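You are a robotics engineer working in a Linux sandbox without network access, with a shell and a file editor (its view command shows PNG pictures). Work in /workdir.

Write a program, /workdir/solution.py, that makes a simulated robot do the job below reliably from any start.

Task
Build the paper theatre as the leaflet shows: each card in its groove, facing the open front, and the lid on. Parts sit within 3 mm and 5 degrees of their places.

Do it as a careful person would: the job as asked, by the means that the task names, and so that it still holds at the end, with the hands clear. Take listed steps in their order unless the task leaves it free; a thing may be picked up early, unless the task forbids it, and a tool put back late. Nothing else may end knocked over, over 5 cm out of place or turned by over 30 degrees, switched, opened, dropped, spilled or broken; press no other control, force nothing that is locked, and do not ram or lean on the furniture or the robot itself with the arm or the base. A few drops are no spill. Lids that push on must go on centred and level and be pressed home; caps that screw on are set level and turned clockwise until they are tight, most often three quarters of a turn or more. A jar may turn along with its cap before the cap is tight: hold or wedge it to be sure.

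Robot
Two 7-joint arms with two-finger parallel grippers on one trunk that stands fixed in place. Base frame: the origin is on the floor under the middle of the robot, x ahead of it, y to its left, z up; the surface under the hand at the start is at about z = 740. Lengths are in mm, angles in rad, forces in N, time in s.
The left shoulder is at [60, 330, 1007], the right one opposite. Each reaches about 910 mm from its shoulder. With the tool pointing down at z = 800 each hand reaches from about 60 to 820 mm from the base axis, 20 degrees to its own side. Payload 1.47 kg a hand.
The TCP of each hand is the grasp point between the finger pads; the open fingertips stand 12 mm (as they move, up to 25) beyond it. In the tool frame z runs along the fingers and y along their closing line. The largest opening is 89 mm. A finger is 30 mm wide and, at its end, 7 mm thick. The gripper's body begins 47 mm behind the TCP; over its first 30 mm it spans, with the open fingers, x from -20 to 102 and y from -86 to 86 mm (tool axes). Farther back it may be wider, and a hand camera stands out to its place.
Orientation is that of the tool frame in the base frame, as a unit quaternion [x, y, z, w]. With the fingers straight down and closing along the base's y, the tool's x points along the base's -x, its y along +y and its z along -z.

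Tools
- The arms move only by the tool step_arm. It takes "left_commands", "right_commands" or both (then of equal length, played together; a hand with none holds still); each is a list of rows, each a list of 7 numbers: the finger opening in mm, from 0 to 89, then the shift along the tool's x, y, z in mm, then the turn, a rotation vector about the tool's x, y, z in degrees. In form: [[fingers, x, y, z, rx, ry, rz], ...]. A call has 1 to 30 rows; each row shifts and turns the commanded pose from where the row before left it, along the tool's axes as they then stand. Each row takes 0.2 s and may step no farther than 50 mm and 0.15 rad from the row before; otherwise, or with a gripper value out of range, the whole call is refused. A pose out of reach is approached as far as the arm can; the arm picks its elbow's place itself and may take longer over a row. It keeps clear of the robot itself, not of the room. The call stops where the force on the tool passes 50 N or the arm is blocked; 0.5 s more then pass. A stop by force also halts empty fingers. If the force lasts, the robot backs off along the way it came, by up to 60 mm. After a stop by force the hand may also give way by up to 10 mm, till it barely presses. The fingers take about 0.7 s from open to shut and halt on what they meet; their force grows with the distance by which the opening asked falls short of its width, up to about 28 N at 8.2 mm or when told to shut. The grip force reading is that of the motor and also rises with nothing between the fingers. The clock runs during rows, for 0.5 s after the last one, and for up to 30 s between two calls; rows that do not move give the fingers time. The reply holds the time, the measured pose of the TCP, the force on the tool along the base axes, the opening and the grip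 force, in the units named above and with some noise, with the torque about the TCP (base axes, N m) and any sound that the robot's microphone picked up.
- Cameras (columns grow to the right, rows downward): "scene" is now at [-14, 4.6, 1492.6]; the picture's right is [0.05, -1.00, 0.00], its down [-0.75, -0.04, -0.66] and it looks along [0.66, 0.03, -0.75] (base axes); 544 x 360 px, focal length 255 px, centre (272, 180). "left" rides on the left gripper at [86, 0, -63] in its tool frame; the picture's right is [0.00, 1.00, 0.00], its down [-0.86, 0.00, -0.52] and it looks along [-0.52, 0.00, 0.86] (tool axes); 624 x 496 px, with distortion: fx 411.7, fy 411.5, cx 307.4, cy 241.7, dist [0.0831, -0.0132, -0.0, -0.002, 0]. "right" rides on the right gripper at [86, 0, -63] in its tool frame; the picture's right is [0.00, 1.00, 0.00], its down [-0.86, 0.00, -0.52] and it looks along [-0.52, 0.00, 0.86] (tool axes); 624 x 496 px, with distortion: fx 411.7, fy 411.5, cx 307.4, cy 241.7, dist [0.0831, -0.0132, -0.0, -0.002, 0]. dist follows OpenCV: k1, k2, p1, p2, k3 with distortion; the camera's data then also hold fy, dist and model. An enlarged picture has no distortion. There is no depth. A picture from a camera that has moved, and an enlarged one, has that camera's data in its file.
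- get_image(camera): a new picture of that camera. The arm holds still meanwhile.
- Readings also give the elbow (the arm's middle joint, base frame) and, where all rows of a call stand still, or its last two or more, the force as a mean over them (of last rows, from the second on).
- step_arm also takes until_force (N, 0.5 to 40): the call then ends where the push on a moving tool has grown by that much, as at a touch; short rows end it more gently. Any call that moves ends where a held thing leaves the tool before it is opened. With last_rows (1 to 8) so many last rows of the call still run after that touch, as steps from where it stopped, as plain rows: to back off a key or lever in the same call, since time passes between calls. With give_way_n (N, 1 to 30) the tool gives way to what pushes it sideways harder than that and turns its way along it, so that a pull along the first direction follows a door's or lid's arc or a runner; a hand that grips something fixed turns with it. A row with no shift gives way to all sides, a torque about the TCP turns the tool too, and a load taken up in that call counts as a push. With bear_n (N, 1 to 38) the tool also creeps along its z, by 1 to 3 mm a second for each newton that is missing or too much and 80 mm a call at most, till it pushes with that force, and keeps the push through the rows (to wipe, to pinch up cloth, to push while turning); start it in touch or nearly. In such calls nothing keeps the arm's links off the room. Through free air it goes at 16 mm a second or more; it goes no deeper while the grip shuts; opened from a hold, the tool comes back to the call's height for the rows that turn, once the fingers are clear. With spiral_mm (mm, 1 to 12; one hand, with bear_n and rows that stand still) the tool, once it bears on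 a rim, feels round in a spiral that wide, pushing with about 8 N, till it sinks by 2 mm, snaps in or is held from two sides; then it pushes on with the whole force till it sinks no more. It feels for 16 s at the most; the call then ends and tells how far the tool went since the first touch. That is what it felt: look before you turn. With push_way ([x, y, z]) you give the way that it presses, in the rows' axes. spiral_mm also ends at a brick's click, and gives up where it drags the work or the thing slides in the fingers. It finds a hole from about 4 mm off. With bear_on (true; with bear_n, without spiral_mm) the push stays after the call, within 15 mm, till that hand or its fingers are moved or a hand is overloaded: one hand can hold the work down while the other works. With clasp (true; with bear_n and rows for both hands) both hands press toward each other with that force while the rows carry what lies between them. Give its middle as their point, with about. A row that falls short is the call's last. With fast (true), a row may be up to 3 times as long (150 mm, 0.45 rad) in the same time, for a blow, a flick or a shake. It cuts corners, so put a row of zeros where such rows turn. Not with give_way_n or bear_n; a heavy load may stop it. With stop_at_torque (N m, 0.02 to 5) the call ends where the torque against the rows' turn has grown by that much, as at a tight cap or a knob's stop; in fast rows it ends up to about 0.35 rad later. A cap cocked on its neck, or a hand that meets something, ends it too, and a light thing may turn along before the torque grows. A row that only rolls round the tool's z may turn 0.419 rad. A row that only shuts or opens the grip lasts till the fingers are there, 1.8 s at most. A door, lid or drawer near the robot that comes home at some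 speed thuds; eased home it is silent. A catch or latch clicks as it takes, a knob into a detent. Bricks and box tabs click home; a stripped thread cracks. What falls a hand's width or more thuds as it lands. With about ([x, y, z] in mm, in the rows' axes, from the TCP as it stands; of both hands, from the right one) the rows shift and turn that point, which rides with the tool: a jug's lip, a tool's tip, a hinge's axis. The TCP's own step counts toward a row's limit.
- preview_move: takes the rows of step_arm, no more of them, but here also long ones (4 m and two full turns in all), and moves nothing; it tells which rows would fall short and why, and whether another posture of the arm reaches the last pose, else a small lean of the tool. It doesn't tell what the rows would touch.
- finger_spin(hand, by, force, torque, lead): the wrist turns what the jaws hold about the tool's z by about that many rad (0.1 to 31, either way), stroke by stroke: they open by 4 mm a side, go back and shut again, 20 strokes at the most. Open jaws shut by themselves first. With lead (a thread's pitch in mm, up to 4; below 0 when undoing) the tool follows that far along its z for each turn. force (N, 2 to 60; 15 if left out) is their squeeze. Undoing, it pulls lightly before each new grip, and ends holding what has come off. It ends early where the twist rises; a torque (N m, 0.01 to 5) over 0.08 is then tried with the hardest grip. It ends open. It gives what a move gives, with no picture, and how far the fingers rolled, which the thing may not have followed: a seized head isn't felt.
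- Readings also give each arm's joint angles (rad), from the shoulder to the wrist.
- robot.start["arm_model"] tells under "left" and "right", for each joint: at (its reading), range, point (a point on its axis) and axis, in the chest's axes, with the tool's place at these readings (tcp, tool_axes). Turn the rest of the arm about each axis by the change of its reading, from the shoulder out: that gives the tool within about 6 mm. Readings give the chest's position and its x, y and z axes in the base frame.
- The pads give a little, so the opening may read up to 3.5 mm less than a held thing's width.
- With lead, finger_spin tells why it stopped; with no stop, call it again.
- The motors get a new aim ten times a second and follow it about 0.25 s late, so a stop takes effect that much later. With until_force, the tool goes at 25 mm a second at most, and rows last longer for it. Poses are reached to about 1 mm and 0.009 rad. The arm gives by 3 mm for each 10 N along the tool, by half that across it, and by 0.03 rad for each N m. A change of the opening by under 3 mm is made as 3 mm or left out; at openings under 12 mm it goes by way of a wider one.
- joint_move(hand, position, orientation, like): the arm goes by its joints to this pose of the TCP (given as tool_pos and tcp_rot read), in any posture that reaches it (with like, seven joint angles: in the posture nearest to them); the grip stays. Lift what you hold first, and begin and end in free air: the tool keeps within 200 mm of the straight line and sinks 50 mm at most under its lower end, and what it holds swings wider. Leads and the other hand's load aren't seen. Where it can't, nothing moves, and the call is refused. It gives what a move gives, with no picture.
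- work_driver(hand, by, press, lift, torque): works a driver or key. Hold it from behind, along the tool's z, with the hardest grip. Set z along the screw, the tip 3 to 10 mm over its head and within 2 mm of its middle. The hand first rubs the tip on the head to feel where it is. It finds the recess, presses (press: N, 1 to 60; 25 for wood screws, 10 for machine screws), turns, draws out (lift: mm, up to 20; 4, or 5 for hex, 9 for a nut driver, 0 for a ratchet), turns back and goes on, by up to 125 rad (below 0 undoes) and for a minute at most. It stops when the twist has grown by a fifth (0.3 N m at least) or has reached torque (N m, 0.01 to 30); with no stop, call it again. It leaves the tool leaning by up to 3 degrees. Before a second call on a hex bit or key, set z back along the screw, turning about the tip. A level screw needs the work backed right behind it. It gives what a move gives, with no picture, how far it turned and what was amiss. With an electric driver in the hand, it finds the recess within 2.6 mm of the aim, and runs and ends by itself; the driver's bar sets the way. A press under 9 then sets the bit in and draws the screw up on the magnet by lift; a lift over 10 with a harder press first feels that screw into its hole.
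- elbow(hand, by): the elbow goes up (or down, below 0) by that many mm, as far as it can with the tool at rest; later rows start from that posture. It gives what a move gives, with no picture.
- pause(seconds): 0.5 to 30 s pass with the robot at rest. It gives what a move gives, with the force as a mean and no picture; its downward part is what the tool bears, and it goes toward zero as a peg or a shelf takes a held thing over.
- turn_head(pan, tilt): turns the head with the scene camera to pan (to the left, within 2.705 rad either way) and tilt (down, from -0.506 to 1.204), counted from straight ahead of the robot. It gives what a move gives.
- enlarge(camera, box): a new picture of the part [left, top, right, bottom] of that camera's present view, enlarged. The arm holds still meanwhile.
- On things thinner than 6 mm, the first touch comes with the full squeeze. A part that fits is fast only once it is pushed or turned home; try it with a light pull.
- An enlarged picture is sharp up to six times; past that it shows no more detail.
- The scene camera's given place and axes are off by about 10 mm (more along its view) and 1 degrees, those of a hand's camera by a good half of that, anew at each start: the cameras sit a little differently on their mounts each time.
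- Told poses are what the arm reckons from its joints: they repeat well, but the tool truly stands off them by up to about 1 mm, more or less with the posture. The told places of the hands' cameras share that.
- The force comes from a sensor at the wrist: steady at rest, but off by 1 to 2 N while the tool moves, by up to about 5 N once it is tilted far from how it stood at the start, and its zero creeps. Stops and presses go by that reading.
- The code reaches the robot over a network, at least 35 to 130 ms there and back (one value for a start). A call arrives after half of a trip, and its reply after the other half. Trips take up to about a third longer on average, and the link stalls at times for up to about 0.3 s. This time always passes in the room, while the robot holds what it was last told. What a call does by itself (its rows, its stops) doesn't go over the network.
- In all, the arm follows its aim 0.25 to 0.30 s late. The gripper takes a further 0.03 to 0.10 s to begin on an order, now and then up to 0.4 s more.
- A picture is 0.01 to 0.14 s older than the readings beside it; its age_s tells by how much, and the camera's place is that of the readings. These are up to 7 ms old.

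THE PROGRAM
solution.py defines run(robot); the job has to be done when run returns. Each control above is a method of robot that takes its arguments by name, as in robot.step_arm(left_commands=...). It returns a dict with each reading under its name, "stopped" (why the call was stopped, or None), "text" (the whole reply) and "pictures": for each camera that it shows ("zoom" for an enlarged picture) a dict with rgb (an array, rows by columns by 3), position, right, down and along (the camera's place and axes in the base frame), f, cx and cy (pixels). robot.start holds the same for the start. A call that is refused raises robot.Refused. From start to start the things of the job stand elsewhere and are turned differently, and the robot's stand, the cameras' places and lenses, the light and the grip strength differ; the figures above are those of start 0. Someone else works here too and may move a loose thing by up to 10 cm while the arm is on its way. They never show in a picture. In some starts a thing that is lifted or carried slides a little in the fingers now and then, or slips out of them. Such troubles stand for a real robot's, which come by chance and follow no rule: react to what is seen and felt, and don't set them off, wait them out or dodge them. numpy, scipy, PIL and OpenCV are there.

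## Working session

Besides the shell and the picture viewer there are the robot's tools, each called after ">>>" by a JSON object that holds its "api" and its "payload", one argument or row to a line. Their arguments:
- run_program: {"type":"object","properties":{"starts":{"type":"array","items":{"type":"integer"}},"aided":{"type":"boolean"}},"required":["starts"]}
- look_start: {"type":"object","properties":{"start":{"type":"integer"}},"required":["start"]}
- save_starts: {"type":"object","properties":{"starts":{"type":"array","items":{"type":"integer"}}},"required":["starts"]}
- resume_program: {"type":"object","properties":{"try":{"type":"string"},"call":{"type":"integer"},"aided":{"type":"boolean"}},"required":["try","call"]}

Start 0 reads:
t: 0.0
left_tool_pos: [442.8, 133.8, 1038.2]
left_tcp_rot: [-0.001, 1.0, -0.001, 0.0]
left_wrist_force: [0.0, 0.0, 0.0]
left_torque: [0.0, 0.0, 0.0]
left_finger_gap: 88.9
left_gripper_force: 0.1
left_joint angles: [0.918, -0.182, -0.407, 2.012, -0.073, 1.295, -2.604]
left_elbow: [73.1, 347.1, 1304.1]
right_tool_pos: [418.3, -198.2, 1071.8]
right_tcp_rot: [0.0, 1.0, 0.0, 0.001]
right_wrist_force: [0.0, 0.0, 0.0]
right_torque: [0.0, 0.0, 0.0]
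right_finger_gap: 88.9
right_gripper_force: 0.0
right_joint angles: [1.41, -0.538, -0.81, 2.056, -0.382, 1.48, -2.429]
right_elbow: [79.2, -453.1, 1277.1]
chest position: [-0.2, 0.1, 1007.1]
chest axes: [[1.0, 0.0004, 0.0], [-0.0004, 1.0, 0.0], [0.0, 0.0, 1.0]]
head pan, tilt: [0.052, 0.85]
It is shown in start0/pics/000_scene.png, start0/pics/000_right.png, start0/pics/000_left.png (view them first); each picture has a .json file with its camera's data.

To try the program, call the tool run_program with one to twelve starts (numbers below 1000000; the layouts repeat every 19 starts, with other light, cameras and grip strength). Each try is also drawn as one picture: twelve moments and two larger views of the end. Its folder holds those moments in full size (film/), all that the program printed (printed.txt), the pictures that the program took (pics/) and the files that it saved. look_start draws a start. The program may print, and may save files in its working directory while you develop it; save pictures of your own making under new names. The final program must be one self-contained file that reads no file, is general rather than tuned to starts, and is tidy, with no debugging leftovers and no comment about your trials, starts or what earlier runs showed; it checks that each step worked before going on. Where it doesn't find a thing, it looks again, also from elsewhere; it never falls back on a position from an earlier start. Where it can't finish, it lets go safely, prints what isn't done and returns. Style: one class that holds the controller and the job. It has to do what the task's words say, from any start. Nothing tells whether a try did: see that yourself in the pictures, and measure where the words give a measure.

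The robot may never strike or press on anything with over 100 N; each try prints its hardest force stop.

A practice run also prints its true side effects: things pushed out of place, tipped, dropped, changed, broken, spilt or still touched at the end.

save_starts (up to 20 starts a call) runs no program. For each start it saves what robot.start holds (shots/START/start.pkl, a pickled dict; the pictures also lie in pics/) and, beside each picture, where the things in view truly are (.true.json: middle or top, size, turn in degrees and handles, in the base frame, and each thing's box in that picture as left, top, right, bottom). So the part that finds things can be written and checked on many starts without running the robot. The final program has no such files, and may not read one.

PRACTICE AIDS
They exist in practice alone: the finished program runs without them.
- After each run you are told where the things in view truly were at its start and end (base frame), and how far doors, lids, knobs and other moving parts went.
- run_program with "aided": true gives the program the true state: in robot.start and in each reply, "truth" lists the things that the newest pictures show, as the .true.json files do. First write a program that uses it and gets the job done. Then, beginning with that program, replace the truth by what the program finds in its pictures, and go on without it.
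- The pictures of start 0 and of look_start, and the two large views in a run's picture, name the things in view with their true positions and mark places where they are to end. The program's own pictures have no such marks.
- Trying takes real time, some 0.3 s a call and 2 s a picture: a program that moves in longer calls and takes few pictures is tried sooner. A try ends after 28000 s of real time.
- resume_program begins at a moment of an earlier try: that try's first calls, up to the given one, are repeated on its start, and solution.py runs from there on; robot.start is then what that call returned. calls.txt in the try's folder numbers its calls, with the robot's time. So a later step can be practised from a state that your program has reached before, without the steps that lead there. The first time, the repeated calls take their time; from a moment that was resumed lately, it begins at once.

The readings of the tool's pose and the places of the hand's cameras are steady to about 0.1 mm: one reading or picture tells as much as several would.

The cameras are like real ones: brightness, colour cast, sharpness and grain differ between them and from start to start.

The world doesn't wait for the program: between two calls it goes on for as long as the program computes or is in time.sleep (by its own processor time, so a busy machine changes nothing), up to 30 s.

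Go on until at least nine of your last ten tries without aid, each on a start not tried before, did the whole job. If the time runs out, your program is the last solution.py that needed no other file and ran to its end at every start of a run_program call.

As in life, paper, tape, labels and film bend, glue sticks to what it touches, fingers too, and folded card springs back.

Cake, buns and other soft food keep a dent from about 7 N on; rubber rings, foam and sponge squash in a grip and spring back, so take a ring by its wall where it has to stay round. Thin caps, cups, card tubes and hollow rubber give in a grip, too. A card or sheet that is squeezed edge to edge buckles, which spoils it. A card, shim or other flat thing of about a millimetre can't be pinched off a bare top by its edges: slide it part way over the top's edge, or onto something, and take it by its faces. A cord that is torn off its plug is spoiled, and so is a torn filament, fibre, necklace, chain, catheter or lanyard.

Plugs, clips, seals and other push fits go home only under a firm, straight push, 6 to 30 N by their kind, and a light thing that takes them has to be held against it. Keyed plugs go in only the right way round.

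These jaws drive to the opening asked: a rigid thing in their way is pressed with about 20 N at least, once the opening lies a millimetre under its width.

```bash
cd /workdir; ls -laR . | head -50; cat start0/pics/*.json; nproc; free -g; python3 -c "import cv2, numpy, scipy; print(cv2.__version__, numpy.__version__, scipy.__version__)"
```

```text
.:
total 16
drwxr-xr-x  4 agent agent 4096 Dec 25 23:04 .
drwxr-xr-x 22 root  root  4096 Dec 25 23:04 ..
drwxr-xr-x  2 agent agent 4096 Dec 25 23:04 pics
drwxr-xr-x  3 agent agent 4096 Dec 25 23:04 start0

./pics:
total 8
drwxr-xr-x 2 agent agent 4096 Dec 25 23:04 .
drwxr-xr-x 4 agent agent 4096 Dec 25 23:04 ..

./start0:
total 12
drwxr-xr-x 3 agent agent 4096 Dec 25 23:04 .
drwxr-xr-x 4 agent agent 4096 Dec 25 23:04 ..
drwxr-xr-x 2 agent agent 4096 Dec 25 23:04 pics

./start0/pics:
total 1012
drwxr-xr-x 2 agent agent   4096 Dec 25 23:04 .
drwxr-xr-x 3 agent agent   4096 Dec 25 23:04 ..
-rw-r--r-- 1 agent agent    271 Jan  1  1970 000_left.json
-rw-r--r-- 1 agent agent 345377 Jan  1  1970 000_left.png
-rw-r--r-- 1 agent agent    270 Jan  1  1970 000_right.json
-rw-r--r-- 1 agent agent 389233 Jan  1  1970 000_right.png
-rw-r--r-- 1 agent agent    192 Jan  1  1970 000_scene.json
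-rw-r--r-- 1 agent agent 273369 Jan  1  1970 000_scene.png
{"position": [356.7, 134.4, 1099.9], "right": [-0.0012, 1.0, -0.0015], "down": [0.8556, 0.0019, 0.5175], "along": [0.5175, -0.0007, -0.8556], "f": 411.7, "cx": 307.4, "cy": 241.7, "fy": 411.5, "dist": [0.0831, -0.0132, -0.0, -0.002, 0], "model": "radial", "age_s": 0.112}{"position": [332.0, -196.9, 1135.0], "right": [-0.0003, 1.0, 0.0001], "down": [0.8548, 0.0002, 0.5189], "along": [0.5189, 0.0002, -0.8548], "f": 411.7, "cx": 307.4, "cy": 241.7, "fy": 411.5, "dist": [0.0831, -0.0132, -0.0, -0.002, 0], "model": "radial", "age_s": 0.079}{"position": [-14.0, 4.6, 1492.6], "right": [0.0525, -0.9986, 0.0], "down": [-0.7498, -0.0394, -0.6604], "along": [0.6595, 0.0347, -0.7509], "f": 255.4, "cx": 272.0, "cy": 180.0, "age_s": 0.1}2
               total        used        free      shared  buff/cache   available
Mem:               3           0           3           0           0           3
Swap:              0           0           0
4.12.0 2.3.5 1.16.1
```

View /workdir/start0/pics/000_scene.png

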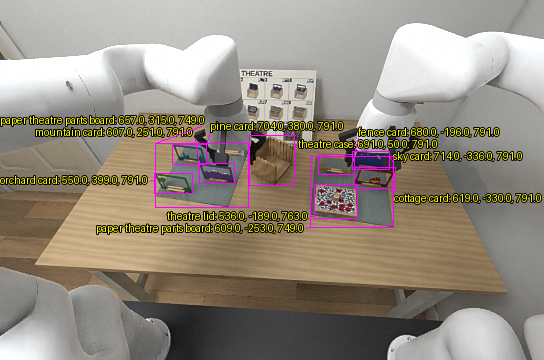

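View /workdir/start0/pics/000_right.png

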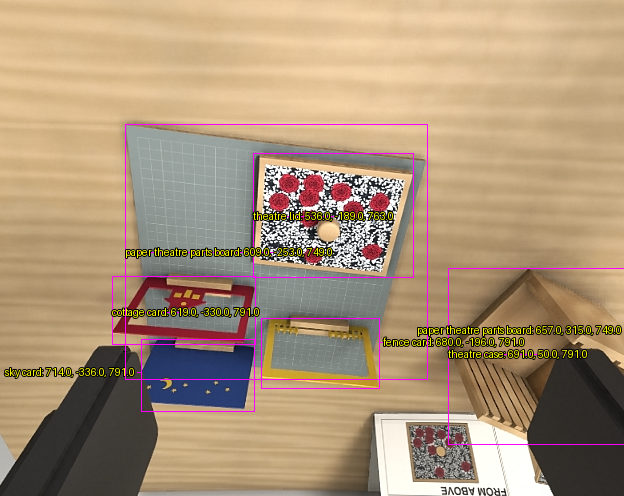

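View /workdir/start0/pics/000_left.png

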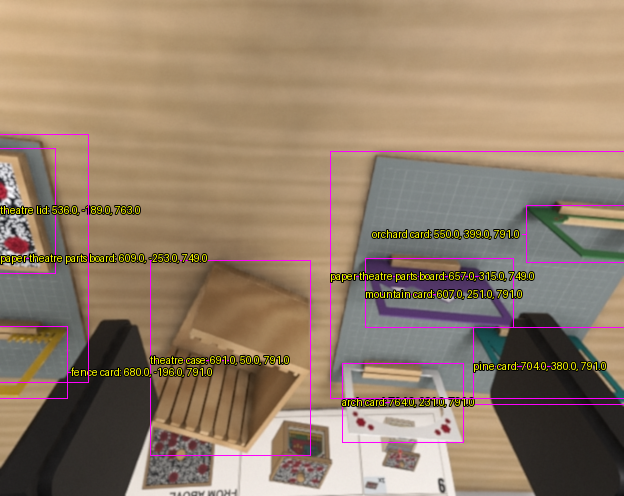

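>>> {"api": "save_starts", "payload": {
  "starts": [0,1,2,3,4,5,6,7,8,9,10,11,12,13,14,15,16,17,18]
}}

```text
shots/0: start.pkl, pics/000_scene.true.json, pics/000_right.true.json, pics/000_left.true.json
shots/1: start.pkl, pics/000_scene.true.json, pics/000_right.true.json, pics/000_left.true.json
shots/2: start.pkl, pics/000_scene.true.json, pics/000_right.true.json, pics/000_left.true.json
shots/3: start.pkl, pics/000_scene.true.json, pics/000_right.true.json, pics/000_left.true.json
shots/4: start.pkl, pics/000_scene.true.json, pics/000_right.true.json, pics/000_left.true.json
shots/5: start.pkl, pics/000_scene.true.json, pics/000_right.true.json, pics/000_left.true.json
shots/6: start.pkl, pics/000_scene.true.json, pics/000_right.true.json, pics/000_left.true.json
shots/7: start.pkl, pics/000_scene.true.json, pics/000_right.true.json, pics/000_left.true.json
shots/8: start.pkl, pics/000_scene.true.json, pics/000_right.true.json, pics/000_left.true.json
shots/9: start.pkl, pics/000_scene.true.json, pics/000_right.true.json, pics/000_left.true.json
shots/10: start.pkl, pics/000_scene.true.json, pics/000_right.true.json, pics/000_left.true.json
shots/11: start.pkl, pics/000_scene.true.json, pics/000_right.true.json, pics/000_left.true.json
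shots/12: start.pkl, pics/000_scene.true.json, pics/000_right.true.json, pics/000_left.true.json
shots/13: start.pkl, pics/000_scene.true.json, pics/000_right.true.json, pics/000_left.true.json
shots/14: start.pkl, pics/000_scene.true.json, pics/000_right.true.json, pics/000_left.true.json
shots/15: start.pkl, pics/000_scene.true.json, pics/000_right.true.json, pics/000_left.true.json
shots/16: start.pkl, pics/000_scene.true.json, pics/000_right.true.json, pics/000_left.true.json
shots/17: start.pkl, pics/000_scene.true.json, pics/000_right.true.json, pics/000_left.true.json
shots/18: start.pkl, pics/000_scene.true.json, pics/000_right.true.json, pics/000_left.true.json
```

```bash
cd /workdir; ls -R shots/0; for f in shots/0/pics/*.true.json; do echo $f; cat $f; echo; done; python3 -c "
import pickle
d=pickle.load(open('shots/0/start.pkl','rb'))
for k,v in d.items():
    if k=='pictures':
        for c,p in v.items(): print(c,{a:(b if a!='rgb' else b.shape) for a,b in p.items()})
    else: print(k,repr(v))
"
```

```text
shots/0:
pics
start.pkl

shots/0/pics:
000_left.json
000_left.png
000_left.true.json
000_right.json
000_right.png
000_right.true.json
000_scene.json
000_scene.png
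000_scene.true.json
shots/0/pics/000_left.true.json
{"time_s": 0.0, "things": [{"name": "theatre case", "centre": [691.0, 50.0, 791.0], "size": [137.0, 112.0, 103.0], "yaw": -29.0, "tilt": 0, "foot_top_z": [740.0, 843.0], "box": [150, 260, 310, 455]}, {"name": "sky card", "centre": [714.0, -336.0, 791.0], "size": [120.0, 2.0, 90.0], "yaw": -97.0, "tilt": 2, "foot_top_z": [746.0, 836.0]}, {"name": "mountain card", "centre": [607.0, 251.0, 791.0], "size": [120.0, 2.0, 90.0], "yaw": -97.0, "tilt": 2, "foot_top_z": [746.0, 836.0], "box": [365, 258, 513, 327]}, {"name": "pine card", "centre": [704.0, 380.0, 791.0], "size": [120.0, 2.0, 90.0], "yaw": -97.0, "tilt": 2, "foot_top_z": [746.0, 836.0], "box": [473, 327, 635, 404]}, {"name": "cottage card", "centre": [619.0, -330.0, 791.0], "size": [120.0, 2.0, 90.0], "yaw": -97.0, "tilt": 2, "foot_top_z": [746.0, 836.0]}, {"name": "orchard card", "centre": [550.0, 399.0, 791.0], "size": [120.0, 2.0, 90.0], "yaw": -97.0, "tilt": 2, "foot_top_z": [746.0, 836.0], "box": [526, 205, 632, 262]}, {"name": "fence card", "centre": [680.0, -196.0, 791.0], "size": [120.0, 2.0, 90.0], "yaw": -97.0, "tilt": 2, "foot_top_z": [746.0, 836.0], "box": [-23, 326, 67, 398]}, {"name": "arch card", "centre": [764.0, 231.0, 791.0], "size": [120.0, 2.0, 90.0], "yaw": -97.0, "tilt": 2, "foot_top_z": [746.0, 836.0], "box": [342, 363, 463, 442]}, {"name": "theatre lid", "centre": [536.0, -189.0, 763.0], "size": [145.0, 119.0, 34.0], "yaw": -97.0, "tilt": 0, "foot_top_z": [746.0, 780.0], "box": [-21, 148, 55, 273]}, {"name": "paper theatre parts board", "centre": [609.0, -253.0, 749.0], "size": [280.0, 300.0, 18.0], "yaw": -97.0, "tilt": 0, "foot_top_z": [740.0, 758.0], "box": [-22, 134, 88, 382]}, {"name": "paper theatre parts board", "centre": [657.0, 315.0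, 749.0], "size": [280.0, 300.0, 18.0], "yaw": -97.0, "tilt": 0, "foot_top_z": [740.0, 758.0], "box": [330, 151, 635, 398]}]}
shots/0/pics/000_right.true.json
{"time_s": 0.0, "things": [{"name": "theatre case", "centre": [691.0, 50.0, 791.0], "size": [137.0, 112.0, 103.0], "yaw": -29.0, "tilt": 0, "foot_top_z": [740.0, 843.0], "box": [448, 268, 636, 444]}, {"name": "sky card", "centre": [714.0, -336.0, 791.0], "size": [120.0, 2.0, 90.0], "yaw": -97.0, "tilt": 2, "foot_top_z": [746.0, 836.0], "box": [141, 339, 254, 411]}, {"name": "mountain card", "centre": [607.0, 251.0, 791.0], "size": [120.0, 2.0, 90.0], "yaw": -97.0, "tilt": 2, "foot_top_z": [746.0, 836.0]}, {"name": "pine card", "centre": [704.0, 380.0, 791.0], "size": [120.0, 2.0, 90.0], "yaw": -97.0, "tilt": 2, "foot_top_z": [746.0, 836.0]}, {"name": "cottage card", "centre": [619.0, -330.0, 791.0], "size": [120.0, 2.0, 90.0], "yaw": -97.0, "tilt": 2, "foot_top_z": [746.0, 836.0], "box": [112, 276, 255, 344]}, {"name": "orchard card", "centre": [550.0, 399.0, 791.0], "size": [120.0, 2.0, 90.0], "yaw": -97.0, "tilt": 2, "foot_top_z": [746.0, 836.0]}, {"name": "fence card", "centre": [680.0, -196.0, 791.0], "size": [120.0, 2.0, 90.0], "yaw": -97.0, "tilt": 2, "foot_top_z": [746.0, 836.0], "box": [261, 318, 379, 388]}, {"name": "arch card", "centre": [764.0, 231.0, 791.0], "size": [120.0, 2.0, 90.0], "yaw": -97.0, "tilt": 2, "foot_top_z": [746.0, 836.0]}, {"name": "theatre lid", "centre": [536.0, -189.0, 763.0], "size": [145.0, 119.0, 34.0], "yaw": -97.0, "tilt": 0, "foot_top_z": [746.0, 780.0], "box": [253, 153, 413, 277]}, {"name": "paper theatre parts board", "centre": [609.0, -253.0, 749.0], "size": [280.0, 300.0, 18.0], "yaw": -97.0, "tilt": 0, "foot_top_z": [740.0, 758.0], "box": [125, 124, 427, 379]}, {"name":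 "paper theatre parts board", "centre": [657.0, 315.0, 749.0], "size": [280.0, 300.0, 18.0], "yaw": -97.0, "tilt": 0, "foot_top_z": [740.0, 758.0], "box": [627, 324, 633, 337]}]}
shots/0/pics/000_scene.true.json
{"time_s": 0.0, "things": [{"name": "theatre case", "centre": [691.0, 50.0, 791.0], "size": [137.0, 112.0, 103.0], "yaw": -29.0, "tilt": 0, "foot_top_z": [740.0, 843.0], "box": [249, 135, 294, 185]}, {"name": "sky card", "centre": [714.0, -336.0, 791.0], "size": [120.0, 2.0, 90.0], "yaw": -97.0, "tilt": 2, "foot_top_z": [746.0, 836.0], "box": [352, 151, 389, 169]}, {"name": "mountain card", "centre": [607.0, 251.0, 791.0], "size": [120.0, 2.0, 90.0], "yaw": -97.0, "tilt": 2, "foot_top_z": [746.0, 836.0], "box": [199, 163, 234, 183]}, {"name": "pine card", "centre": [704.0, 380.0, 791.0], "size": [120.0, 2.0, 90.0], "yaw": -97.0, "tilt": 2, "foot_top_z": [746.0, 836.0], "box": [172, 144, 206, 164]}, {"name": "cottage card", "centre": [619.0, -330.0, 791.0], "size": [120.0, 2.0, 90.0], "yaw": -97.0, "tilt": 2, "foot_top_z": [746.0, 836.0], "box": [354, 167, 395, 188]}, {"name": "orchard card", "centre": [550.0, 399.0, 791.0], "size": [120.0, 2.0, 90.0], "yaw": -97.0, "tilt": 2, "foot_top_z": [746.0, 836.0], "box": [154, 173, 192, 193]}, {"name": "fence card", "centre": [680.0, -196.0, 791.0], "size": [120.0, 2.0, 90.0], "yaw": -97.0, "tilt": 2, "foot_top_z": [746.0, 836.0], "box": [318, 154, 354, 174]}, {"name": "arch card", "centre": [764.0, 231.0, 791.0], "size": [120.0, 2.0, 90.0], "yaw": -97.0, "tilt": 2, "foot_top_z": [746.0, 836.0]}, {"name": "theatre lid", "centre": [536.0, -189.0, 763.0], "size": [145.0, 119.0, 34.0], "yaw": -97.0, "tilt": 0, "foot_top_z": [746.0, 780.0], "box": [314, 184, 357, 218]}, {"name": "paper theatre parts board", "centre": [609.0,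 -253.0, 749.0], "size": [280.0, 300.0, 18.0], "yaw": -97.0, "tilt": 0, "foot_top_z": [740.0, 758.0], "box": [310, 156, 393, 227]}, {"name": "paper theatre parts board", "centre": [657.0, 315.0, 749.0], "size": [280.0, 300.0, 18.0], "yaw": -97.0, "tilt": 0, "foot_top_z": [740.0, 758.0], "box": [155, 143, 248, 207]}]}
stopped None
text 't: 0.0\nleft_tool_pos: [442.8, 133.8, 1038.2]\nleft_tcp_rot: [-0.001, 1.0, -0.001, 0.0]\nleft_wrist_force: [0.0, 0.0, 0.0]\nleft_torque: [0.0, 0.0, 0.0]\nleft_finger_gap: 88.9\nleft_gripper_force: 0.1\nleft_joint angles: [0.918, -0.182, -0.407, 2.012, -0.073, 1.295, -2.604]\nleft_elbow: [73.1, 347.1, 1304.1]\nright_tool_pos: [418.3, -198.2, 1071.8]\nright_tcp_rot: [0.0, 1.0, 0.0, 0.001]\nright_wrist_force: [0.0, 0.0, 0.0]\nright_torque: [0.0, 0.0, 0.0]\nright_finger_gap: 88.9\nright_gripper_force: 0.0\nright_joint angles: [1.41, -0.538, -0.81, 2.056, -0.382, 1.48, -2.429]\nright_elbow: [79.2, -453.1, 1277.1]\nchest position: [-0.2, 0.1, 1007.1]\nchest axes: [[1.0, 0.0004, 0.0], [-0.0004, 1.0, 0.0], [0.0, 0.0, 1.0]]\nhead pan, tilt: [0.052, 0.85]'
t 0.0
left_tool_pos [442.8, 133.8, 1038.2]
left_tcp_rot [-0.001, 1.0, -0.001, 0.0]
left_wrist_force [0.0, 0.0, 0.0]
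left_torque [0.0, 0.0, 0.0]
left_finger_gap 88.9
left_gripper_force 0.1
left_joint angles [0.918, -0.182, -0.407, 2.012, -0.073, 1.295, -2.604]
left_elbow [73.1, 347.1, 1304.1]
right_tool_pos [418.3, -198.2, 1071.8]
right_tcp_rot [0.0, 1.0, 0.0, 0.001]
right_wrist_force [0.0, 0.0, 0.0]
right_torque [0.0, 0.0, 0.0]
right_finger_gap 88.9
right_gripper_force 0.0
right_joint angles [1.41, -0.538, -0.81, 2.056, -0.382, 1.48, -2.429]
right_elbow [79.2, -453.1, 1277.1]
chest position [-0.2, 0.1, 1007.1]
chest axes [[1.0, 0.0004, 0.0], [-0.0004, 1.0, 0.0], [0.0, 0.0, 1.0]]
head pan, tilt [0.052, 0.85]
scene {'position': array([ -14. ,    4.6, 1492.6]), 'right': array([ 0.0525, -0.9986,  0.    ]), 'down': array([-0.7498, -0.0394, -0.6604]), 'along': array([ 0.6595,  0.0347, -0.7509]), 'f': 255.4, 'cx': 272.0, 'cy': 180.0, 'age_s': 0.1, 'rgb': (360, 544, 3)}
right {'position': array([ 332. , -196.9, 1135. ]), 'right': array([-3.e-04,  1.e+00,  1.e-04]), 'down': array([8.548e-01, 2.000e-04, 5.189e-01]), 'along': array([ 5.189e-01,  2.000e-04, -8.548e-01]), 'f': 411.7, 'cx': 307.4, 'cy': 241.7, 'fy': 411.5, 'dist': array([ 0.0831, -0.0132, -0.    , -0.002 ,  0.    ]), 'model': 'radial', 'age_s': 0.079, 'rgb': (496, 624, 3)}
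left {'position': array([ 356.7,  134.4, 1099.9]), 'right': array([-0.0012,  1.    , -0.0015]), 'down': array([0.8556, 0.0019, 0.5175]), 'along': array([ 5.175e-01, -7.000e-04, -8.556e-01]), 'f': 411.7, 'cx': 307.4, 'cy': 241.7, 'fy': 411.5, 'dist': array([ 0.0831, -0.0132, -0.    , -0.002 ,  0.    ]), 'model': 'radial', 'age_s': 0.112, 'rgb': (496, 624, 3)}
arm_model {'left': {'at': [0.91735, -0.18134, -0.40719, 2.01306, -0.07295, 1.29573, -2.60455], 'range': [[-3.05433, 3.05433], [-2.02458, 2.05949], [-3.05433, 3.05433], [-0.05236, 3.15905], [-3.05433, 3.05433], [-1.65806, 3.10669], [-3.05433, 3.05433]], 'point': [[60.0, 330.0, 0.0], [60.0, 330.0, 0.0], [27.9, 371.9, 288.2], [73.2, 346.9, 296.9], [377.5, 172.7, 278.3], [377.5, 172.7, 278.3], [442.8, 133.8, 181.3]], 'axis': [[0.0, 0.0, -1.0], [0.794, 0.6079, 0.0], [0.1096, -0.1431, -0.9836], [0.4923, 0.8675, -0.0714], [-0.8273, 0.4919, 0.2714], [0.5108, 0.8597, -0.0012], [0.0004, 0.0011, 1.0]], 'slides': [False, False, False, False, False, False, False], 'tcp': [442.8, 133.6, 31.5], 'tool_axes': [[-1.0, -0.0009, 0.0004], [-0.0009, 1.0, -0.0011], [-0.0004, -0.0011, -1.0]]}, 'right': {'at': [1.41058, -0.53721, -0.81001, 2.05687, -0.3817, 1.48039, -2.42897], 'range': [[-3.05433, 3.05433], [-2.02458, 2.05949], [-3.05433, 3.05433], [-0.05236, 3.15905], [-3.05433, 3.05433], [-1.65806, 3.10669], [-3.05433, 3.05433]], 'point': [[60.0, -330.0, 0.0], [60.0, -330.0, 0.0], [36.1, -478.0, 251.7], [78.6, -453.4, 270.3], [360.5, -248.1, 311.3], [360.5, -248.1, 311.3], [418.1, -198.4, 214.4]], 'axis': [[0.0, 0.0, 1.0], [-0.9872, 0.1596, 0.0], [-0.0817, -0.5052, 0.8591], [-0.5814, 0.7243, 0.3706], [0.7539, 0.6508, -0.0894], [-0.6535, 0.7569, -0.0003], [0.0009, 0.0004, -1.0]], 'slides': [False, False, False, False, False, False, False],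 'tcp': [418.3, -198.4, 64.6], 'tool_axes': [[-1.0, 0.0004, -0.0009], [0.0004, 1.0, 0.0004], [0.0009, 0.0004, -1.0]]}}
```

```bash
cd /workdir; mkdir -p dev; python3 -c "
import json,pickle
import numpy as np, cv2
ims=[]
for s in range(19):
    th={}
    for c in ['scene','left','right']:
        for t in json.load(open(f'shots/{s}/pics/000_{c}.true.json'))['things']:
            th[(t['name'],tuple(t['centre']))]=t
    d=pickle.load(open(f'shots/{s}/start.pkl','rb'))
    print('==',s,d['left_tool_pos'],d['right_tool_pos'],d['head pan, tilt'],d['chest position'])
    print('; '.join(f\"{t['name'].replace(' card','').replace('paper theatre parts ','').replace('theatre ','')} {[int(x) for x in t['centre']]} {int(t['yaw'])}\"+(' '+str(t['size']) if 'case' in t['name'] or 'lid' in t['name'] or 'sky' in t['name'] else '') for t in th.values()))
    ims.append(d['pictures']['scene']['rgb'][40:260,100:450])
ims.append(ims[0]*0)
m=np.vstack([np.hstack(ims[i*4:i*4+4]) for i in range(5)])
cv2.imwrite('dev/m.png',m[:,:,::-1])
"
```

```text
== 0 [442.8, 133.8, 1038.2] [418.3, -198.2, 1071.8] [0.052, 0.85] [-0.2, 0.1, 1007.1]
case [691, 50, 791] -29 [137.0, 112.0, 103.0]; sky [714, -336, 791] -97 [120.0, 2.0, 90.0]; mountain [607, 251, 791] -97; pine [704, 380, 791] -97; cottage [619, -330, 791] -97; orchard [550, 399, 791] -97; fence [680, -196, 791] -97; arch [764, 231, 791] -97; lid [536, -189, 763] -97 [145.0, 119.0, 34.0]; board [609, -253, 749] -97; board [657, 315, 749] -97
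== 1 [442.7, 135.8, 1018.6] [341.2, -614.9, 1097.0] [0.082, 0.738] [0.1, 0.0, 1006.9]
case [598, 101, 791] -139 [137.0, 112.0, 103.0]; sky [670, -292, 791] -90 [120.0, 2.0, 90.0]; mountain [576, 284, 791] -84; pine [642, 431, 791] -84; cottage [575, -296, 791] -90; orchard [488, 416, 791] -84; fence [621, -157, 791] -90; arch [734, 300, 791] -84; lid [478, -165, 763] -90 [145.0, 119.0, 34.0]; board [611, 358, 749] -84
== 2 [412.8, 209.5, 1019.8] [437.2, -152.4, 1059.1] [0.23, 0.871] [0.0, -0.1, 1006.9]
case [648, 136, 791] -84 [137.0, 112.0, 103.0]; sky [747, -169, 791] -81 [120.0, 2.0, 90.0]; mountain [609, 393, 791] -83; pine [672, 542, 791] -83; cottage [654, -188, 791] -81; orchard [518, 524, 791] -83; fence [678, -43, 791] -81; arch [766, 412, 791] -83; lid [550, -82, 763] -173 [145.0, 119.0, 34.0]; board [624, -117, 749] -81; board [642, 468, 749] -83
== 3 [426.7, 179.6, 1015.1] [419.2, -196.0, 1072.4] [0.204, 0.911] [-0.1, 0.1, 1006.9]
case [615, 78, 791] -67 [137.0, 112.0, 103.0]; sky [676, -262, 791] -92 [120.0, 2.0, 90.0]; mountain [579, 294, 791] -88; pine [654, 437, 791] -88; cottage [581, -263, 791] -92; orchard [499, 431, 791] -88; fence [631, -125, 791] -92; arch [737, 300, 791] -88; lid [487, -129, 763] -92 [145.0, 119.0, 34.0]; board [565, -188, 749] -92; board [618, 366, 749] -88
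== 4 [425.4, 182.5, 1037.3] [354.8, -165.1, 1096.3] [0.108, 0.864] [-0.1, -0.1, 1006.9]
case [640, 72, 791] 116 [137.0, 112.0, 103.0]; sky [693, -284, 791] -97 [120.0, 2.0, 90.0]; mountain [571, 312, 791] -92; pine [657, 449, 791] -92; cottage [598, -277, 791] -97; orchard [503, 455, 791] -92; fence [660, -144, 791] -97; arch [729, 305, 791] -92; lid [516, -136, 763] -97 [145.0, 119.0, 34.0]; board [616, 380, 749] -92; board [589, -201, 749] -97
== 5 [357.6, 159.7, 1108.0] [420.8, -194.1, 1016.8] [0.105, 0.806] [-0.0, 0.0, 1007.0]
case [712, 101, 791] 119 [137.0, 112.0, 103.0]; sky [825, -277, 791] -83 [120.0, 2.0, 90.0]; mountain [660, 320, 791] -93; pine [747, 455, 791] -93; cottage [732, -294, 791] -83; orchard [592, 464, 791] -93; fence [758, -149, 791] -83; arch [818, 311, 791] -93; lid [617, -178, 763] -83 [145.0, 119.0, 34.0]; board [703, -222, 749] -83
== 6 [416.1, 202.7, 1050.2] [348.6, -607.9, 1034.4] [0.141, 0.881] [-0.1, -0.1, 1006.8]
case [608, 122, 791] 88 [137.0, 112.0, 103.0]; sky [705, -291, 791] -90 [120.0, 2.0, 90.0]; mountain [563, 312, 791] -90; pine [642, 453, 791] -90; cottage [610, -296, 791] -90; orchard [487, 452, 791] -90; fence [656, -156, 791] -90; arch [721, 313, 791] -90; lid [512, -166, 763] -90 [145.0, 119.0, 34.0]; board [604, 382, 749] -90
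== 7 [443.8, 675.6, 990.2] [348.6, -607.9, 1029.4] [-0.014, 0.703] [-0.1, 0.1, 1007.1]
case [649, 111, 791] -41 [137.0, 112.0, 103.0]; sky [712, -306, 791] -101 [120.0, 2.0, 90.0]; mountain [615, 307, 791] -91; pine [698, 445, 791] -91; cottage [618, -292, 791] -101; orchard [543, 448, 791] -91; fence [690, -164, 791] -101; arch [773, 304, 791] -91; lid [547, -146, 763] -101 [145.0, 119.0, 34.0]; board [658, 376, 749] -91
== 8 [352.6, 170.6, 1119.4] [350.0, -175.5, 1108.6] [0.164, 0.881] [-0.2, -0.1, 1007.1]
case [589, 114, 791] -29 [137.0, 112.0, 103.0]; sky [700, -297, 791] -97 [120.0, 2.0, 90.0]; mountain [560, 286, 791] -88; pine [635, 429, 791] -88; cottage [605, -290, 791] -97; orchard [480, 423, 791] -88; fence [668, -157, 791] -97; arch [718, 292, 791] -88; lid [524, -148, 763] -97 [145.0, 119.0, 34.0]; board [596, -213, 749] -97
== 9 [442.9, 134.8, 1022.0] [427.1, -242.0, 1119.2] [0.162, 0.932] [-0.1, 0.0, 1006.9]
case [650, 60, 791] 3 [137.0, 112.0, 103.0]; sky [702, -240, 791] -68 [120.0, 2.0, 90.0]; mountain [561, 268, 791] -80; pine [615, 419, 791] -80; cottage [616, -280, 791] -68; orchard [463, 392, 791] -80; fence [606, -133, 791] -68; arch [717, 295, 791] -80; lid [468, -212, 763] -64 [145.0, 119.0, 34.0]; board [589, 344, 749] -80; board [571, -217, 749] -68
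== 10 [445.1, 125.6, 1014.6] [334.0, -622.4, 1042.5] [0.077, 0.873] [-0.1, 0.0, 1007.1]
case [688, 86, 791] 98 [137.0, 112.0, 103.0]; sky [729, -320, 791] -93 [120.0, 2.0, 90.0]; mountain [607, 260, 791] -88; pine [682, 402, 791] -88; cottage [634, -321, 791] -93; orchard [527, 397, 791] -88; fence [686, -183, 791] -93; arch [765, 265, 791] -88; lid [522, -187, 763] -66 [145.0, 119.0, 34.0]; board [646, 331, 749] -88
== 11 [414.6, 205.5, 1051.5] [351.2, -172.6, 1110.5] [0.065, 0.848] [0.0, -0.1, 1007.2]
case [579, 79, 791] -93 [137.0, 112.0, 103.0]; sky [721, -256, 791] -90 [120.0, 2.0, 90.0]; mountain [561, 280, 791] -85; pine [629, 426, 791] -85; cottage [626, -261, 791] -90; orchard [474, 413, 791] -85; fence [672, -121, 791] -90; arch [718, 293, 791] -85; lid [529, -130, 763] -90 [145.0, 119.0, 34.0]; board [596, 353, 749] -85
== 12 [352.7, 170.3, 1102.9] [433.0, -164.4, 1052.1] [0.258, 0.897] [0.1, 0.2, 1007.1]
case [606, 140, 791] -87 [137.0, 112.0, 103.0]; sky [708, -189, 791] -89 [120.0, 2.0, 90.0]; mountain [571, 417, 791] -93; pine [658, 553, 791] -93; cottage [613, -195, 791] -89; orchard [503, 561, 791] -93; fence [655, -55, 791] -89; arch [729, 410, 791] -93; lid [509, -51, 763] -104 [145.0, 119.0, 34.0]; board [593, -121, 749] -89
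== 13 [442.2, 137.6, 1032.3] [410.3, -213.8, 1047.5] [0.073, 0.84] [0.1, 0.1, 1007.0]
case [707, 52, 791] 20 [137.0, 112.0, 103.0]; sky [753, -347, 791] -97 [120.0, 2.0, 90.0]; mountain [618, 260, 791] -91; pine [700, 399, 791] -91; cottage [658, -340, 791] -97; orchard [545, 401, 791] -91; fence [720, -207, 791] -97; arch [776, 257, 791] -91; lid [577, -199, 763] -97 [145.0, 119.0, 34.0]; board [649, -264, 749] -97; board [660, 329, 749] -91
== 14 [388.2, 559.0, 1055.6] [405.7, -222.5, 1085.0] [-0.162, 0.672] [0.1, -0.0, 1007.0]
case [706, 27, 791] -24 [137.0, 112.0, 103.0]; sky [789, -358, 791] -84 [120.0, 2.0, 90.0]; mountain [673, 213, 791] -91; pine [755, 352, 791] -91; cottage [695, -372, 791] -84; orchard [600, 354, 791] -91; fence [726, -228, 791] -84; arch [831, 212, 791] -91; lid [594, -263, 763] -176 [145.0, 119.0, 34.0]; board [669, -300, 749] -84
== 15 [450.8, 104.1, 1037.6] [372.8, -274.1, 1117.8] [0.0, 0.846] [0.0, 0.1, 1007.0]
case [666, 2, 791] 69 [137.0, 112.0, 103.0]; sky [735, -326, 791] -78 [120.0, 2.0, 90.0]; mountain [614, 227, 791] -85; pine [681, 373, 791] -85; cottage [643, -352, 791] -78; orchard [527, 360, 791] -85; fence [657, -205, 791] -78; arch [771, 240, 791] -85; lid [519, -246, 763] -78 [145.0, 119.0, 34.0]; board [649, 300, 749] -85; board [609, -282, 749] -78
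== 16 [439.4, 145.5, 1023.5] [420.1, -194.5, 1040.4] [0.134, 0.864] [-0.1, -0.1, 1007.0]
case [649, 115, 791] 148 [137.0, 112.0, 103.0]; sky [719, -261, 791] -92 [120.0, 2.0, 90.0]; mountain [566, 311, 791] -91; pine [648, 450, 791] -91; cottage [624, -263, 791] -92; orchard [493, 452, 791] -91; fence [673, -124, 791] -92; arch [724, 309, 791] -91; lid [529, -130, 763] -92 [145.0, 119.0, 34.0]; board [607, -187, 749] -92; board [608, 380, 749] -91
== 17 [426.1, 179.7, 1081.9] [422.3, -191.5, 1013.4] [0.117, 0.873] [0.1, 0.0, 1007.0]
case [626, 99, 791] 125 [137.0, 112.0, 103.0]; sky [708, -260, 791] -92 [120.0, 2.0, 90.0]; mountain [564, 303, 791] -88; pine [640, 445, 791] -88; cottage [613, -262, 791] -92; orchard [485, 441, 791] -88; fence [662, -124, 791] -92; arch [722, 307, 791] -88; lid [518, -130, 763] -92 [145.0, 119.0, 34.0]; board [597, -187, 749] -92; board [603, 374, 749] -88
== 18 [426.5, 179.0, 1041.5] [402.4, -229.3, 1074.2] [0.052, 0.853] [0.1, -0.0, 1007.1]
case [621, 55, 791] 66 [137.0, 112.0, 103.0]; sky [686, -332, 791] -104 [120.0, 2.0, 90.0]; mountain [577, 270, 791] -90; pine [657, 410, 791] -90; cottage [593, -314, 791] -104; orchard [502, 410, 791] -90; fence [671, -189, 791] -104; arch [735, 270, 791] -90; lid [529, -164, 763] -104 [145.0, 119.0, 34.0]; board [593, -237, 749] -104; board [618, 340, 749] -90
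```

View /workdir/dev/m.png

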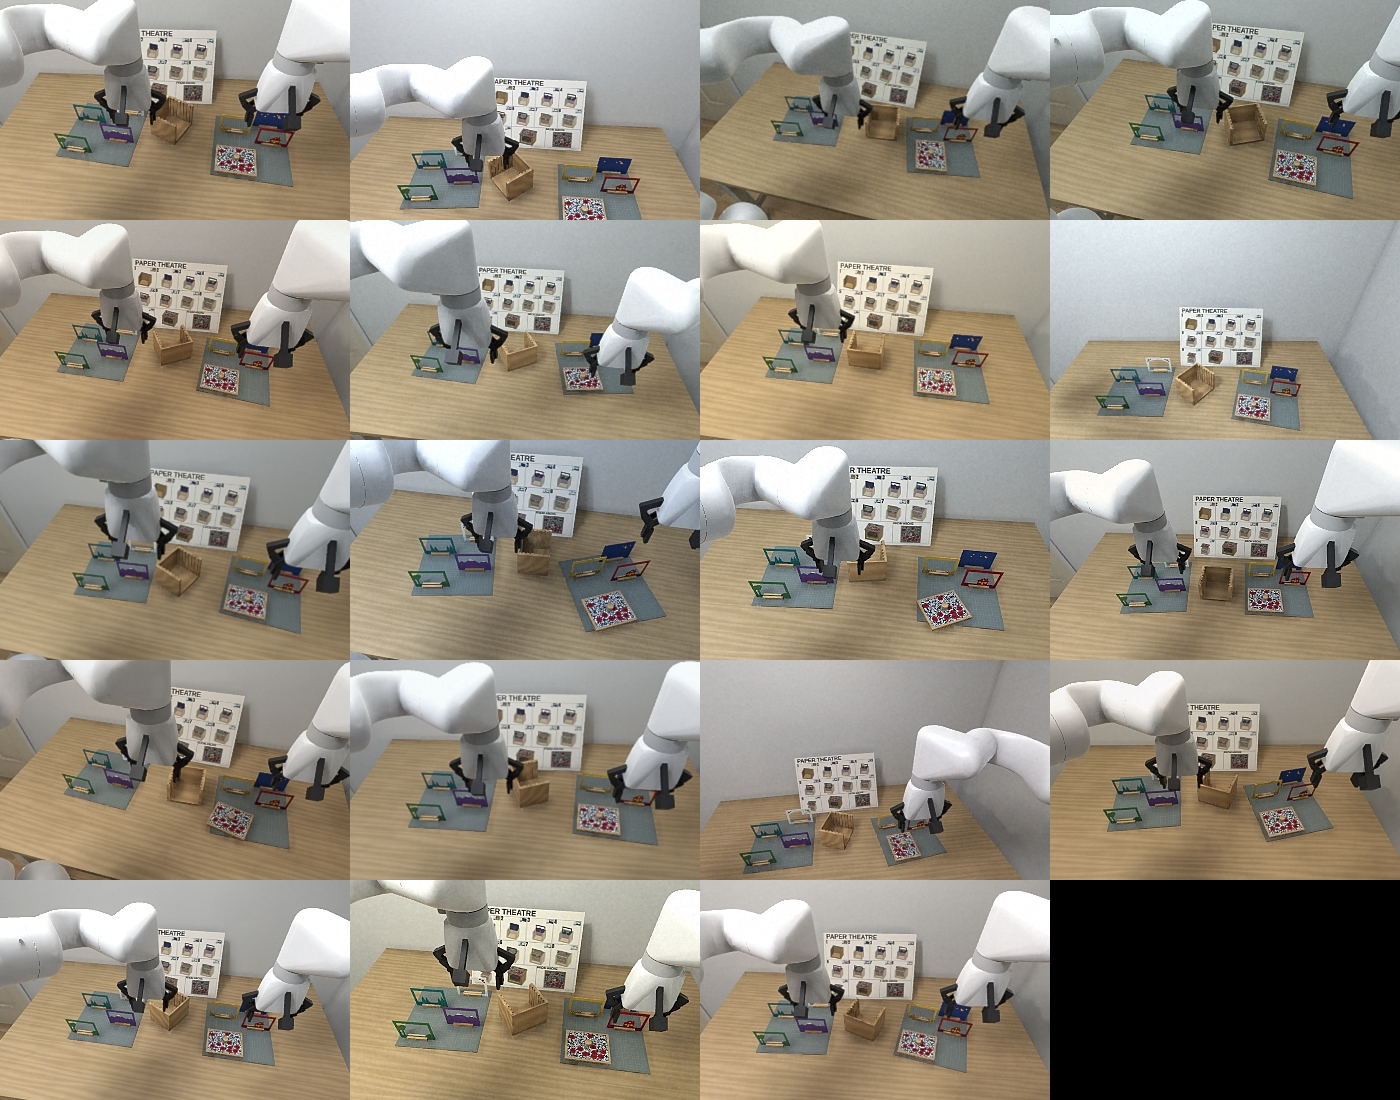

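```bash
cd /workdir; cat > solution.py <<'EOF'
import numpy as np, cv2, pickle
from scipy.spatial.transform import Rotation as Rot

def down(yaw, pitch=0):
    R = Rot.from_euler('z', yaw, degrees=True).as_matrix() @ Rot.from_euler('y', pitch, degrees=True).as_matrix() @ np.diag([-1., 1, -1])
    return R

class C:
    def __init__(s, robot):
        s.r = robot; s.st = robot.start
    def pose(s, h):
        return np.array(s.st[h+'_tool_pos']), Rot.from_quat(s.st[h+'_tcp_rot']).as_matrix()
    def move(s, h, p, R, g=89, **kw):
        p0, R0 = s.pose(h)
        rv = Rot.from_matrix(R0.T @ R).as_rotvec()
        n = int(max(1, np.ceil(np.linalg.norm(np.array(p)-p0)/45), np.ceil(np.linalg.norm(rv)/0.14)))
        rows = []
        for i in range(n):
            Ri = R0 @ Rot.from_rotvec(rv*i/n).as_matrix()
            rows.append([g] + list(Ri.T @ (np.array(p)-p0)/n) + list(np.degrees(rv/n)))
        for i in range(0, n, 30):
            s.st = s.r.step_arm(**{h+'_commands': rows[i:i+30]}, **kw)
        p1, R1 = s.pose(h)
        print('move', h, np.round(p), 'err', np.round(p1-p, 2), np.round(np.degrees(Rot.from_matrix(R1@R.T).as_rotvec()), 2), s.st['stopped'], s.st['t'], list(s.st['pictures']))
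        return s.st

def run(robot):
    c = C(robot)
    print([m for m in dir(robot) if not m.startswith('_')])
    print(robot.start.get('truth'))
    r = c.move('left', [450, 400, 1050], down(0))
    print(r['text'])
    c.move('right', [450, -400, 1050], down(0))
    r = robot.turn_head(pan=0.05, tilt=0.65)
    print(r['text'], list(r['pictures']))
    r = robot.get_image(camera='scene')
    print(r['text'], list(r))
    r = robot.enlarge(camera='scene', box=[220, 100, 330, 210])
    print(r['text'], {k: v for k, v in r['pictures']['zoom'].items() if k != 'rgb'}, r['pictures']['zoom']['rgb'].shape)
    c.move('left', [620, 60, 1000], down(0, -35))
    r = robot.get_image(camera='left')
    r = robot.enlarge(camera='left', box=[100, 100, 524, 496])
    print(r['text'], {k: v for k, v in r['pictures']['zoom'].items() if k != 'rgb'}, r['pictures']['zoom']['rgb'].shape)
    c.move('left', [620, 60, 950], down(0, 0))
    r = robot.get_image(camera='left')
    c.move('left', [500, 300, 950], down(0, 0))
    r = robot.get_image(camera='left')
    c.move('right', [500, -260, 950], down(0, 0))
    r = robot.get_image(camera='right')
EOF
```

```text
(no output)
```

>>> {"api": "run_program", "payload": {
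  "starts": [0],
  "aided": true
}}

```text
start 0: the program ran to its end; ended at 13 s after 14 calls; force stops 0; side effects: none; picture: runs/002_start0/film.png
truly, at the start (base frame, mm): theatre case middle [691.0, 50.0, 791.0], turned -29.0 degrees; sky card middle [714.0, -336.0, 791.0], turned -97.0 degrees; mountain card middle [607.0, 251.0, 791.0], turned -97.0 degrees; pine card middle [704.0, 380.0, 791.0], turned -97.0 degrees; cottage card middle [619.0, -330.0, 791.0], turned -97.0 degrees; orchard card middle [550.0, 399.0, 791.0], turned -97.0 degrees; fence card middle [680.0, -196.0, 791.0], turned -97.0 degrees; arch card middle [764.0, 231.0, 791.0], turned -97.0 degrees; theatre lid middle [536.0, -189.0, 763.0], turned -97.0 degrees; paper theatre parts board middle [609.0, -253.0, 749.0], turned -97.0 degrees; paper theatre parts board middle [657.0, 315.0, 749.0], turned -97.0 degrees
truly, at the end (base frame, mm): theatre case middle [691.0, 50.0, 791.0], turned -29.0 degrees; sky card middle [714.0, -336.0, 791.0], turned -97.0 degrees; mountain card middle [607.0, 251.0, 791.0], turned -97.0 degrees; pine card middle [704.0, 380.0, 791.0], turned -97.0 degrees; cottage card middle [619.0, -330.0, 791.0], turned -97.0 degrees; orchard card middle [550.0, 399.0, 791.0], turned -97.0 degrees; fence card middle [680.0, -196.0, 791.0], turned -97.0 degrees; arch card middle [764.0, 231.0, 791.0], turned -97.0 degrees; theatre lid middle [536.0, -189.0, 763.0], turned -97.0 degrees; paper theatre parts board middle [609.0, -253.0, 749.0], turned -97.0 degrees; paper theatre parts board middle [657.0, 315.0, 749.0], turned -97.0 degrees
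eft_wrist_force: [0.3, 0.1, 0.0]
left_torque: [-0.03, 0.03, 0.0]
left_finger_gap: 88.9
left_gripper_force: 0.0
left_joint angles: [0.745, -0.414, -0.766, 2.08, -0.284, 1.375, -3.061]
left_elbow: [23.9, 413.1, 1289.8]
right_tool_pos: [418.4, -198.4, 1071.6]
right_tcp_rot: [0.0, 1.0, 0.0, 0.0]
right_wrist_force: [-0.1, -0.3, 0.0]
right_torque: [0.04, -0.01, 0.01]
right_finger_gap: 88.9
right_gripper_force: 0.2
right_joint angles: [1.41, -0.538, -0.81, 2.058, -0.382, 1.48, -2.429]
right_elbow: [79.2, -453.1, 1277.1]
left joints allow a turn about the tool's z of: [0.698, -6.283]
chest position: [-0.2, 0.0, 1007.1]
chest axes: [[1.0, 0.0001, 0.0], [-0.0001, 1.0, 0.0001], [0.0, -0.0001, 1.0]]
head pan, tilt: [0.052, 0.85]
move right [ 450 -400 1050] err [-0.1  0.   0.6] [0.23 0.   0.11] None 3.4 []
t: 4.6
left_tool_pos: [450.1, 400.1, 1050.0]
left_tcp_rot: [-0.001, 1.0, -0.001, 0.0]
left_wrist_force: [0.1, 0.2, 0.1]
left_torque: [-0.03, 0.01, 0.0]
left_finger_gap: 88.9
left_gripper_force: 0.1
left_joint angles: [0.744, -0.414, -0.764, 2.082, -0.286, 1.375, -3.06]
left_elbow: [23.0, 413.0, 1290.0]
right_tool_pos: [449.9, -400.0, 1050.4]
right_tcp_rot: [0.0, 1.0, 0.0, 0.001]
right_wrist_force: [0.0, -0.3, 0.0]
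right_torque: [0.05, 0.0, 0.0]
right_finger_gap: 88.9
right_gripper_force: 0.1
right_joint angles: [1.22, -0.733, -1.012, 2.051, -0.604, 1.541, -2.773]
right_elbow: [40.9, -509.9, 1243.0]
chest position: [-0.2, 0.1, 1007.1]
chest axes: [[1.0, 0.0, 0.0], [0.0, 1.0, 0.0], [0.0, 0.0, 1.0]]
head pan, tilt: [0.052, 0.648] []
taken ['stopped', 'text', 'taken', 'truth', 'pictures']
3.27 times; it has an f, cx and cy of its own {'position': array([  -3.3,    5.1, 1511.5]), 'right': array([ 0.0521, -0.9986,  0.    ]), 'down': array([-0.6028, -0.0315, -0.7972]), 'along': array([ 0.7962,  0.0416, -0.6037]), 'f': 835.8, 'cx': 262.2, 'cy': 261.8, 'age_s': 0.079} (360, 544, 3)
move left [ 620   60 1000] err [-0.8 -0.4 -0.6] [ 0.21 -0.02 -0.29] None 7.2 []
1.28 times; it has an f, cx and cy of its own {'position': array([511.7,  59.4, 999.6]), 'right': array([0.0075, 1.    , 0.0032]), 'down': array([ 0.4028, -0.0059,  0.9153]), 'along': array([ 0.9153, -0.0056, -0.4029]), 'f': 527.1, 'cx': 305.5, 'cy': 179.8, 'age_s': 0.093} (497, 624, 3)
move left [620  60 950] err [-0.7 -0.5  0. ] [ 0.23 -0.11  0.11] None 9.1 []
move left [500 300 950] err [ 0.3  0.3 -0.5] [-0.23 -0.11 -0.11] None 11.0 []
move right [ 500 -260  950] err [-0.5 -0.8 -0.2] [-0.23  0.23 -0.11] None 12.4 []
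```

```bash
cd /workdir; ls -R runs/002_start0; head -c 2500 runs/002_start0/printed.txt; cat runs/002_start0/calls.txt
```

```text
runs/002_start0:
calls.txt
film
film.png
pics
printed.txt
solution.py

runs/002_start0/film:
00_0s.png
01_0s.png
02_5s.png
03_5s.png
04_5s.png
05_5s.png
06_11s.png
07_11s.png
08_11s.png
09_11s.png
10_13s.png
11_13s.png

runs/002_start0/pics:
000_left.json
000_left.png
000_right.json
000_right.png
000_scene.json
000_scene.png
004_scene.json
004_scene.png
005_zoom.json
005_zoom.png
007_left.json
007_left.png
008_zoom.json
008_zoom.png
010_left.json
010_left.png
013_left.json
013_left.png
015_right.json
015_right.png
['Refused', 'start']
[{'name': 'theatre case', 'centre': [691.0, 50.0, 791.0], 'size': [137.0, 112.0, 103.0], 'yaw': -29.0, 'tilt': 0, 'foot_top_z': [740.0, 843.0]}, {'name': 'sky card', 'centre': [714.0, -336.0, 791.0], 'size': [120.0, 2.0, 90.0], 'yaw': -97.0, 'tilt': 2, 'foot_top_z': [746.0, 836.0]}, {'name': 'mountain card', 'centre': [607.0, 251.0, 791.0], 'size': [120.0, 2.0, 90.0], 'yaw': -97.0, 'tilt': 2, 'foot_top_z': [746.0, 836.0]}, {'name': 'pine card', 'centre': [704.0, 380.0, 791.0], 'size': [120.0, 2.0, 90.0], 'yaw': -97.0, 'tilt': 2, 'foot_top_z': [746.0, 836.0]}, {'name': 'cottage card', 'centre': [619.0, -330.0, 791.0], 'size': [120.0, 2.0, 90.0], 'yaw': -97.0, 'tilt': 2, 'foot_top_z': [746.0, 836.0]}, {'name': 'orchard card', 'centre': [550.0, 399.0, 791.0], 'size': [120.0, 2.0, 90.0], 'yaw': -97.0, 'tilt': 2, 'foot_top_z': [746.0, 836.0]}, {'name': 'fence card', 'centre': [680.0, -196.0, 791.0], 'size': [120.0, 2.0, 90.0], 'yaw': -97.0, 'tilt': 2, 'foot_top_z': [746.0, 836.0]}, {'name': 'arch card', 'centre': [764.0, 231.0, 791.0], 'size': [120.0, 2.0, 90.0], 'yaw': -97.0, 'tilt': 2, 'foot_top_z': [746.0, 836.0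]}, {'name': 'theatre lid', 'centre': [536.0, -189.0, 763.0], 'size': [145.0, 119.0, 34.0], 'yaw': -97.0, 'tilt': 0, 'foot_top_z': [746.0, 780.0]}, {'name': 'paper theatre parts board', 'centre': [609.0, -253.0, 749.0], 'size': [280.0, 300.0, 18.0], 'yaw': -97.0, 'tilt': 0, 'foot_top_z': [740.0, 758.0]}, {'name': 'paper theatre parts board', 'centre': [657.0, 315.0, 749.0], 'size': [280.0, 300.0, 18.0], 'yaw': -97.0, 'tilt': 0, 'foot_top_z': [740.0, 758.0]}]
move left [ 450  400 1050] err [ 0.4 -0.4  0.1] [-0.23  0.    0.  ] None 1.8 []
t: 1.8
left_tool_pos: [450.4, 399.6, 1050.1]
left_tcp_rot: [0.0, 1.0, -0.002, 0.0]
left_wrist_force: [0.3, 0.1, 0.0]
left_torque: [-0.03, 0.03, 0.0]
left_finger_gap: 88.9
left_gripper_force: 0.0
left_joint angles: [0.745, -0.414, -0.766, 2.08, -0.284, 1.375, -3.061]
left_elbow: [23.9, 413.1, 1289.8]
right_tool_pos: [418.4, -198.4, 1071.6]
right_tcp_rot: [0.0, 1.0, 0.0, 0.0]
right_wrist_force: [-0.1, -0.3, 0.0]
right_torque: [0.04, -0.01, 0.01]
right_finger_gap: 88.9
right_gripper_force: 0.2
right_joint angles: [1.41, -0.538, -0.81, 2.058, -0.382, 1.48, -2.429]
right_elbow: [79.2, -453.1, 1277.1]
left joints allow a turn about the tool's z of: [0.698, -6.283]
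chest position: [-0.2, 0.0, 1007.1]
chest axes: [[1.0, 0.0001, 0.0], [-0.0001, 1.0, 0.0001], [0.0, -0.0001, 1.0]]
head pan, tilt: [0.052, 0.851 1.8 s step_arm
2 3.4 s step_arm
3 4.6 s turn_head
4 4.7 s get_image
5 4.8 s enlarge
6 7.2 s step_arm
7 7.2 s get_image
8 7.3 s enlarge
9 9.1 s step_arm
10 9.2 s get_image
11 11.0 s step_arm
12 11.0 s get_image
13 12.4 s step_arm
14 12.5 s get_image
```

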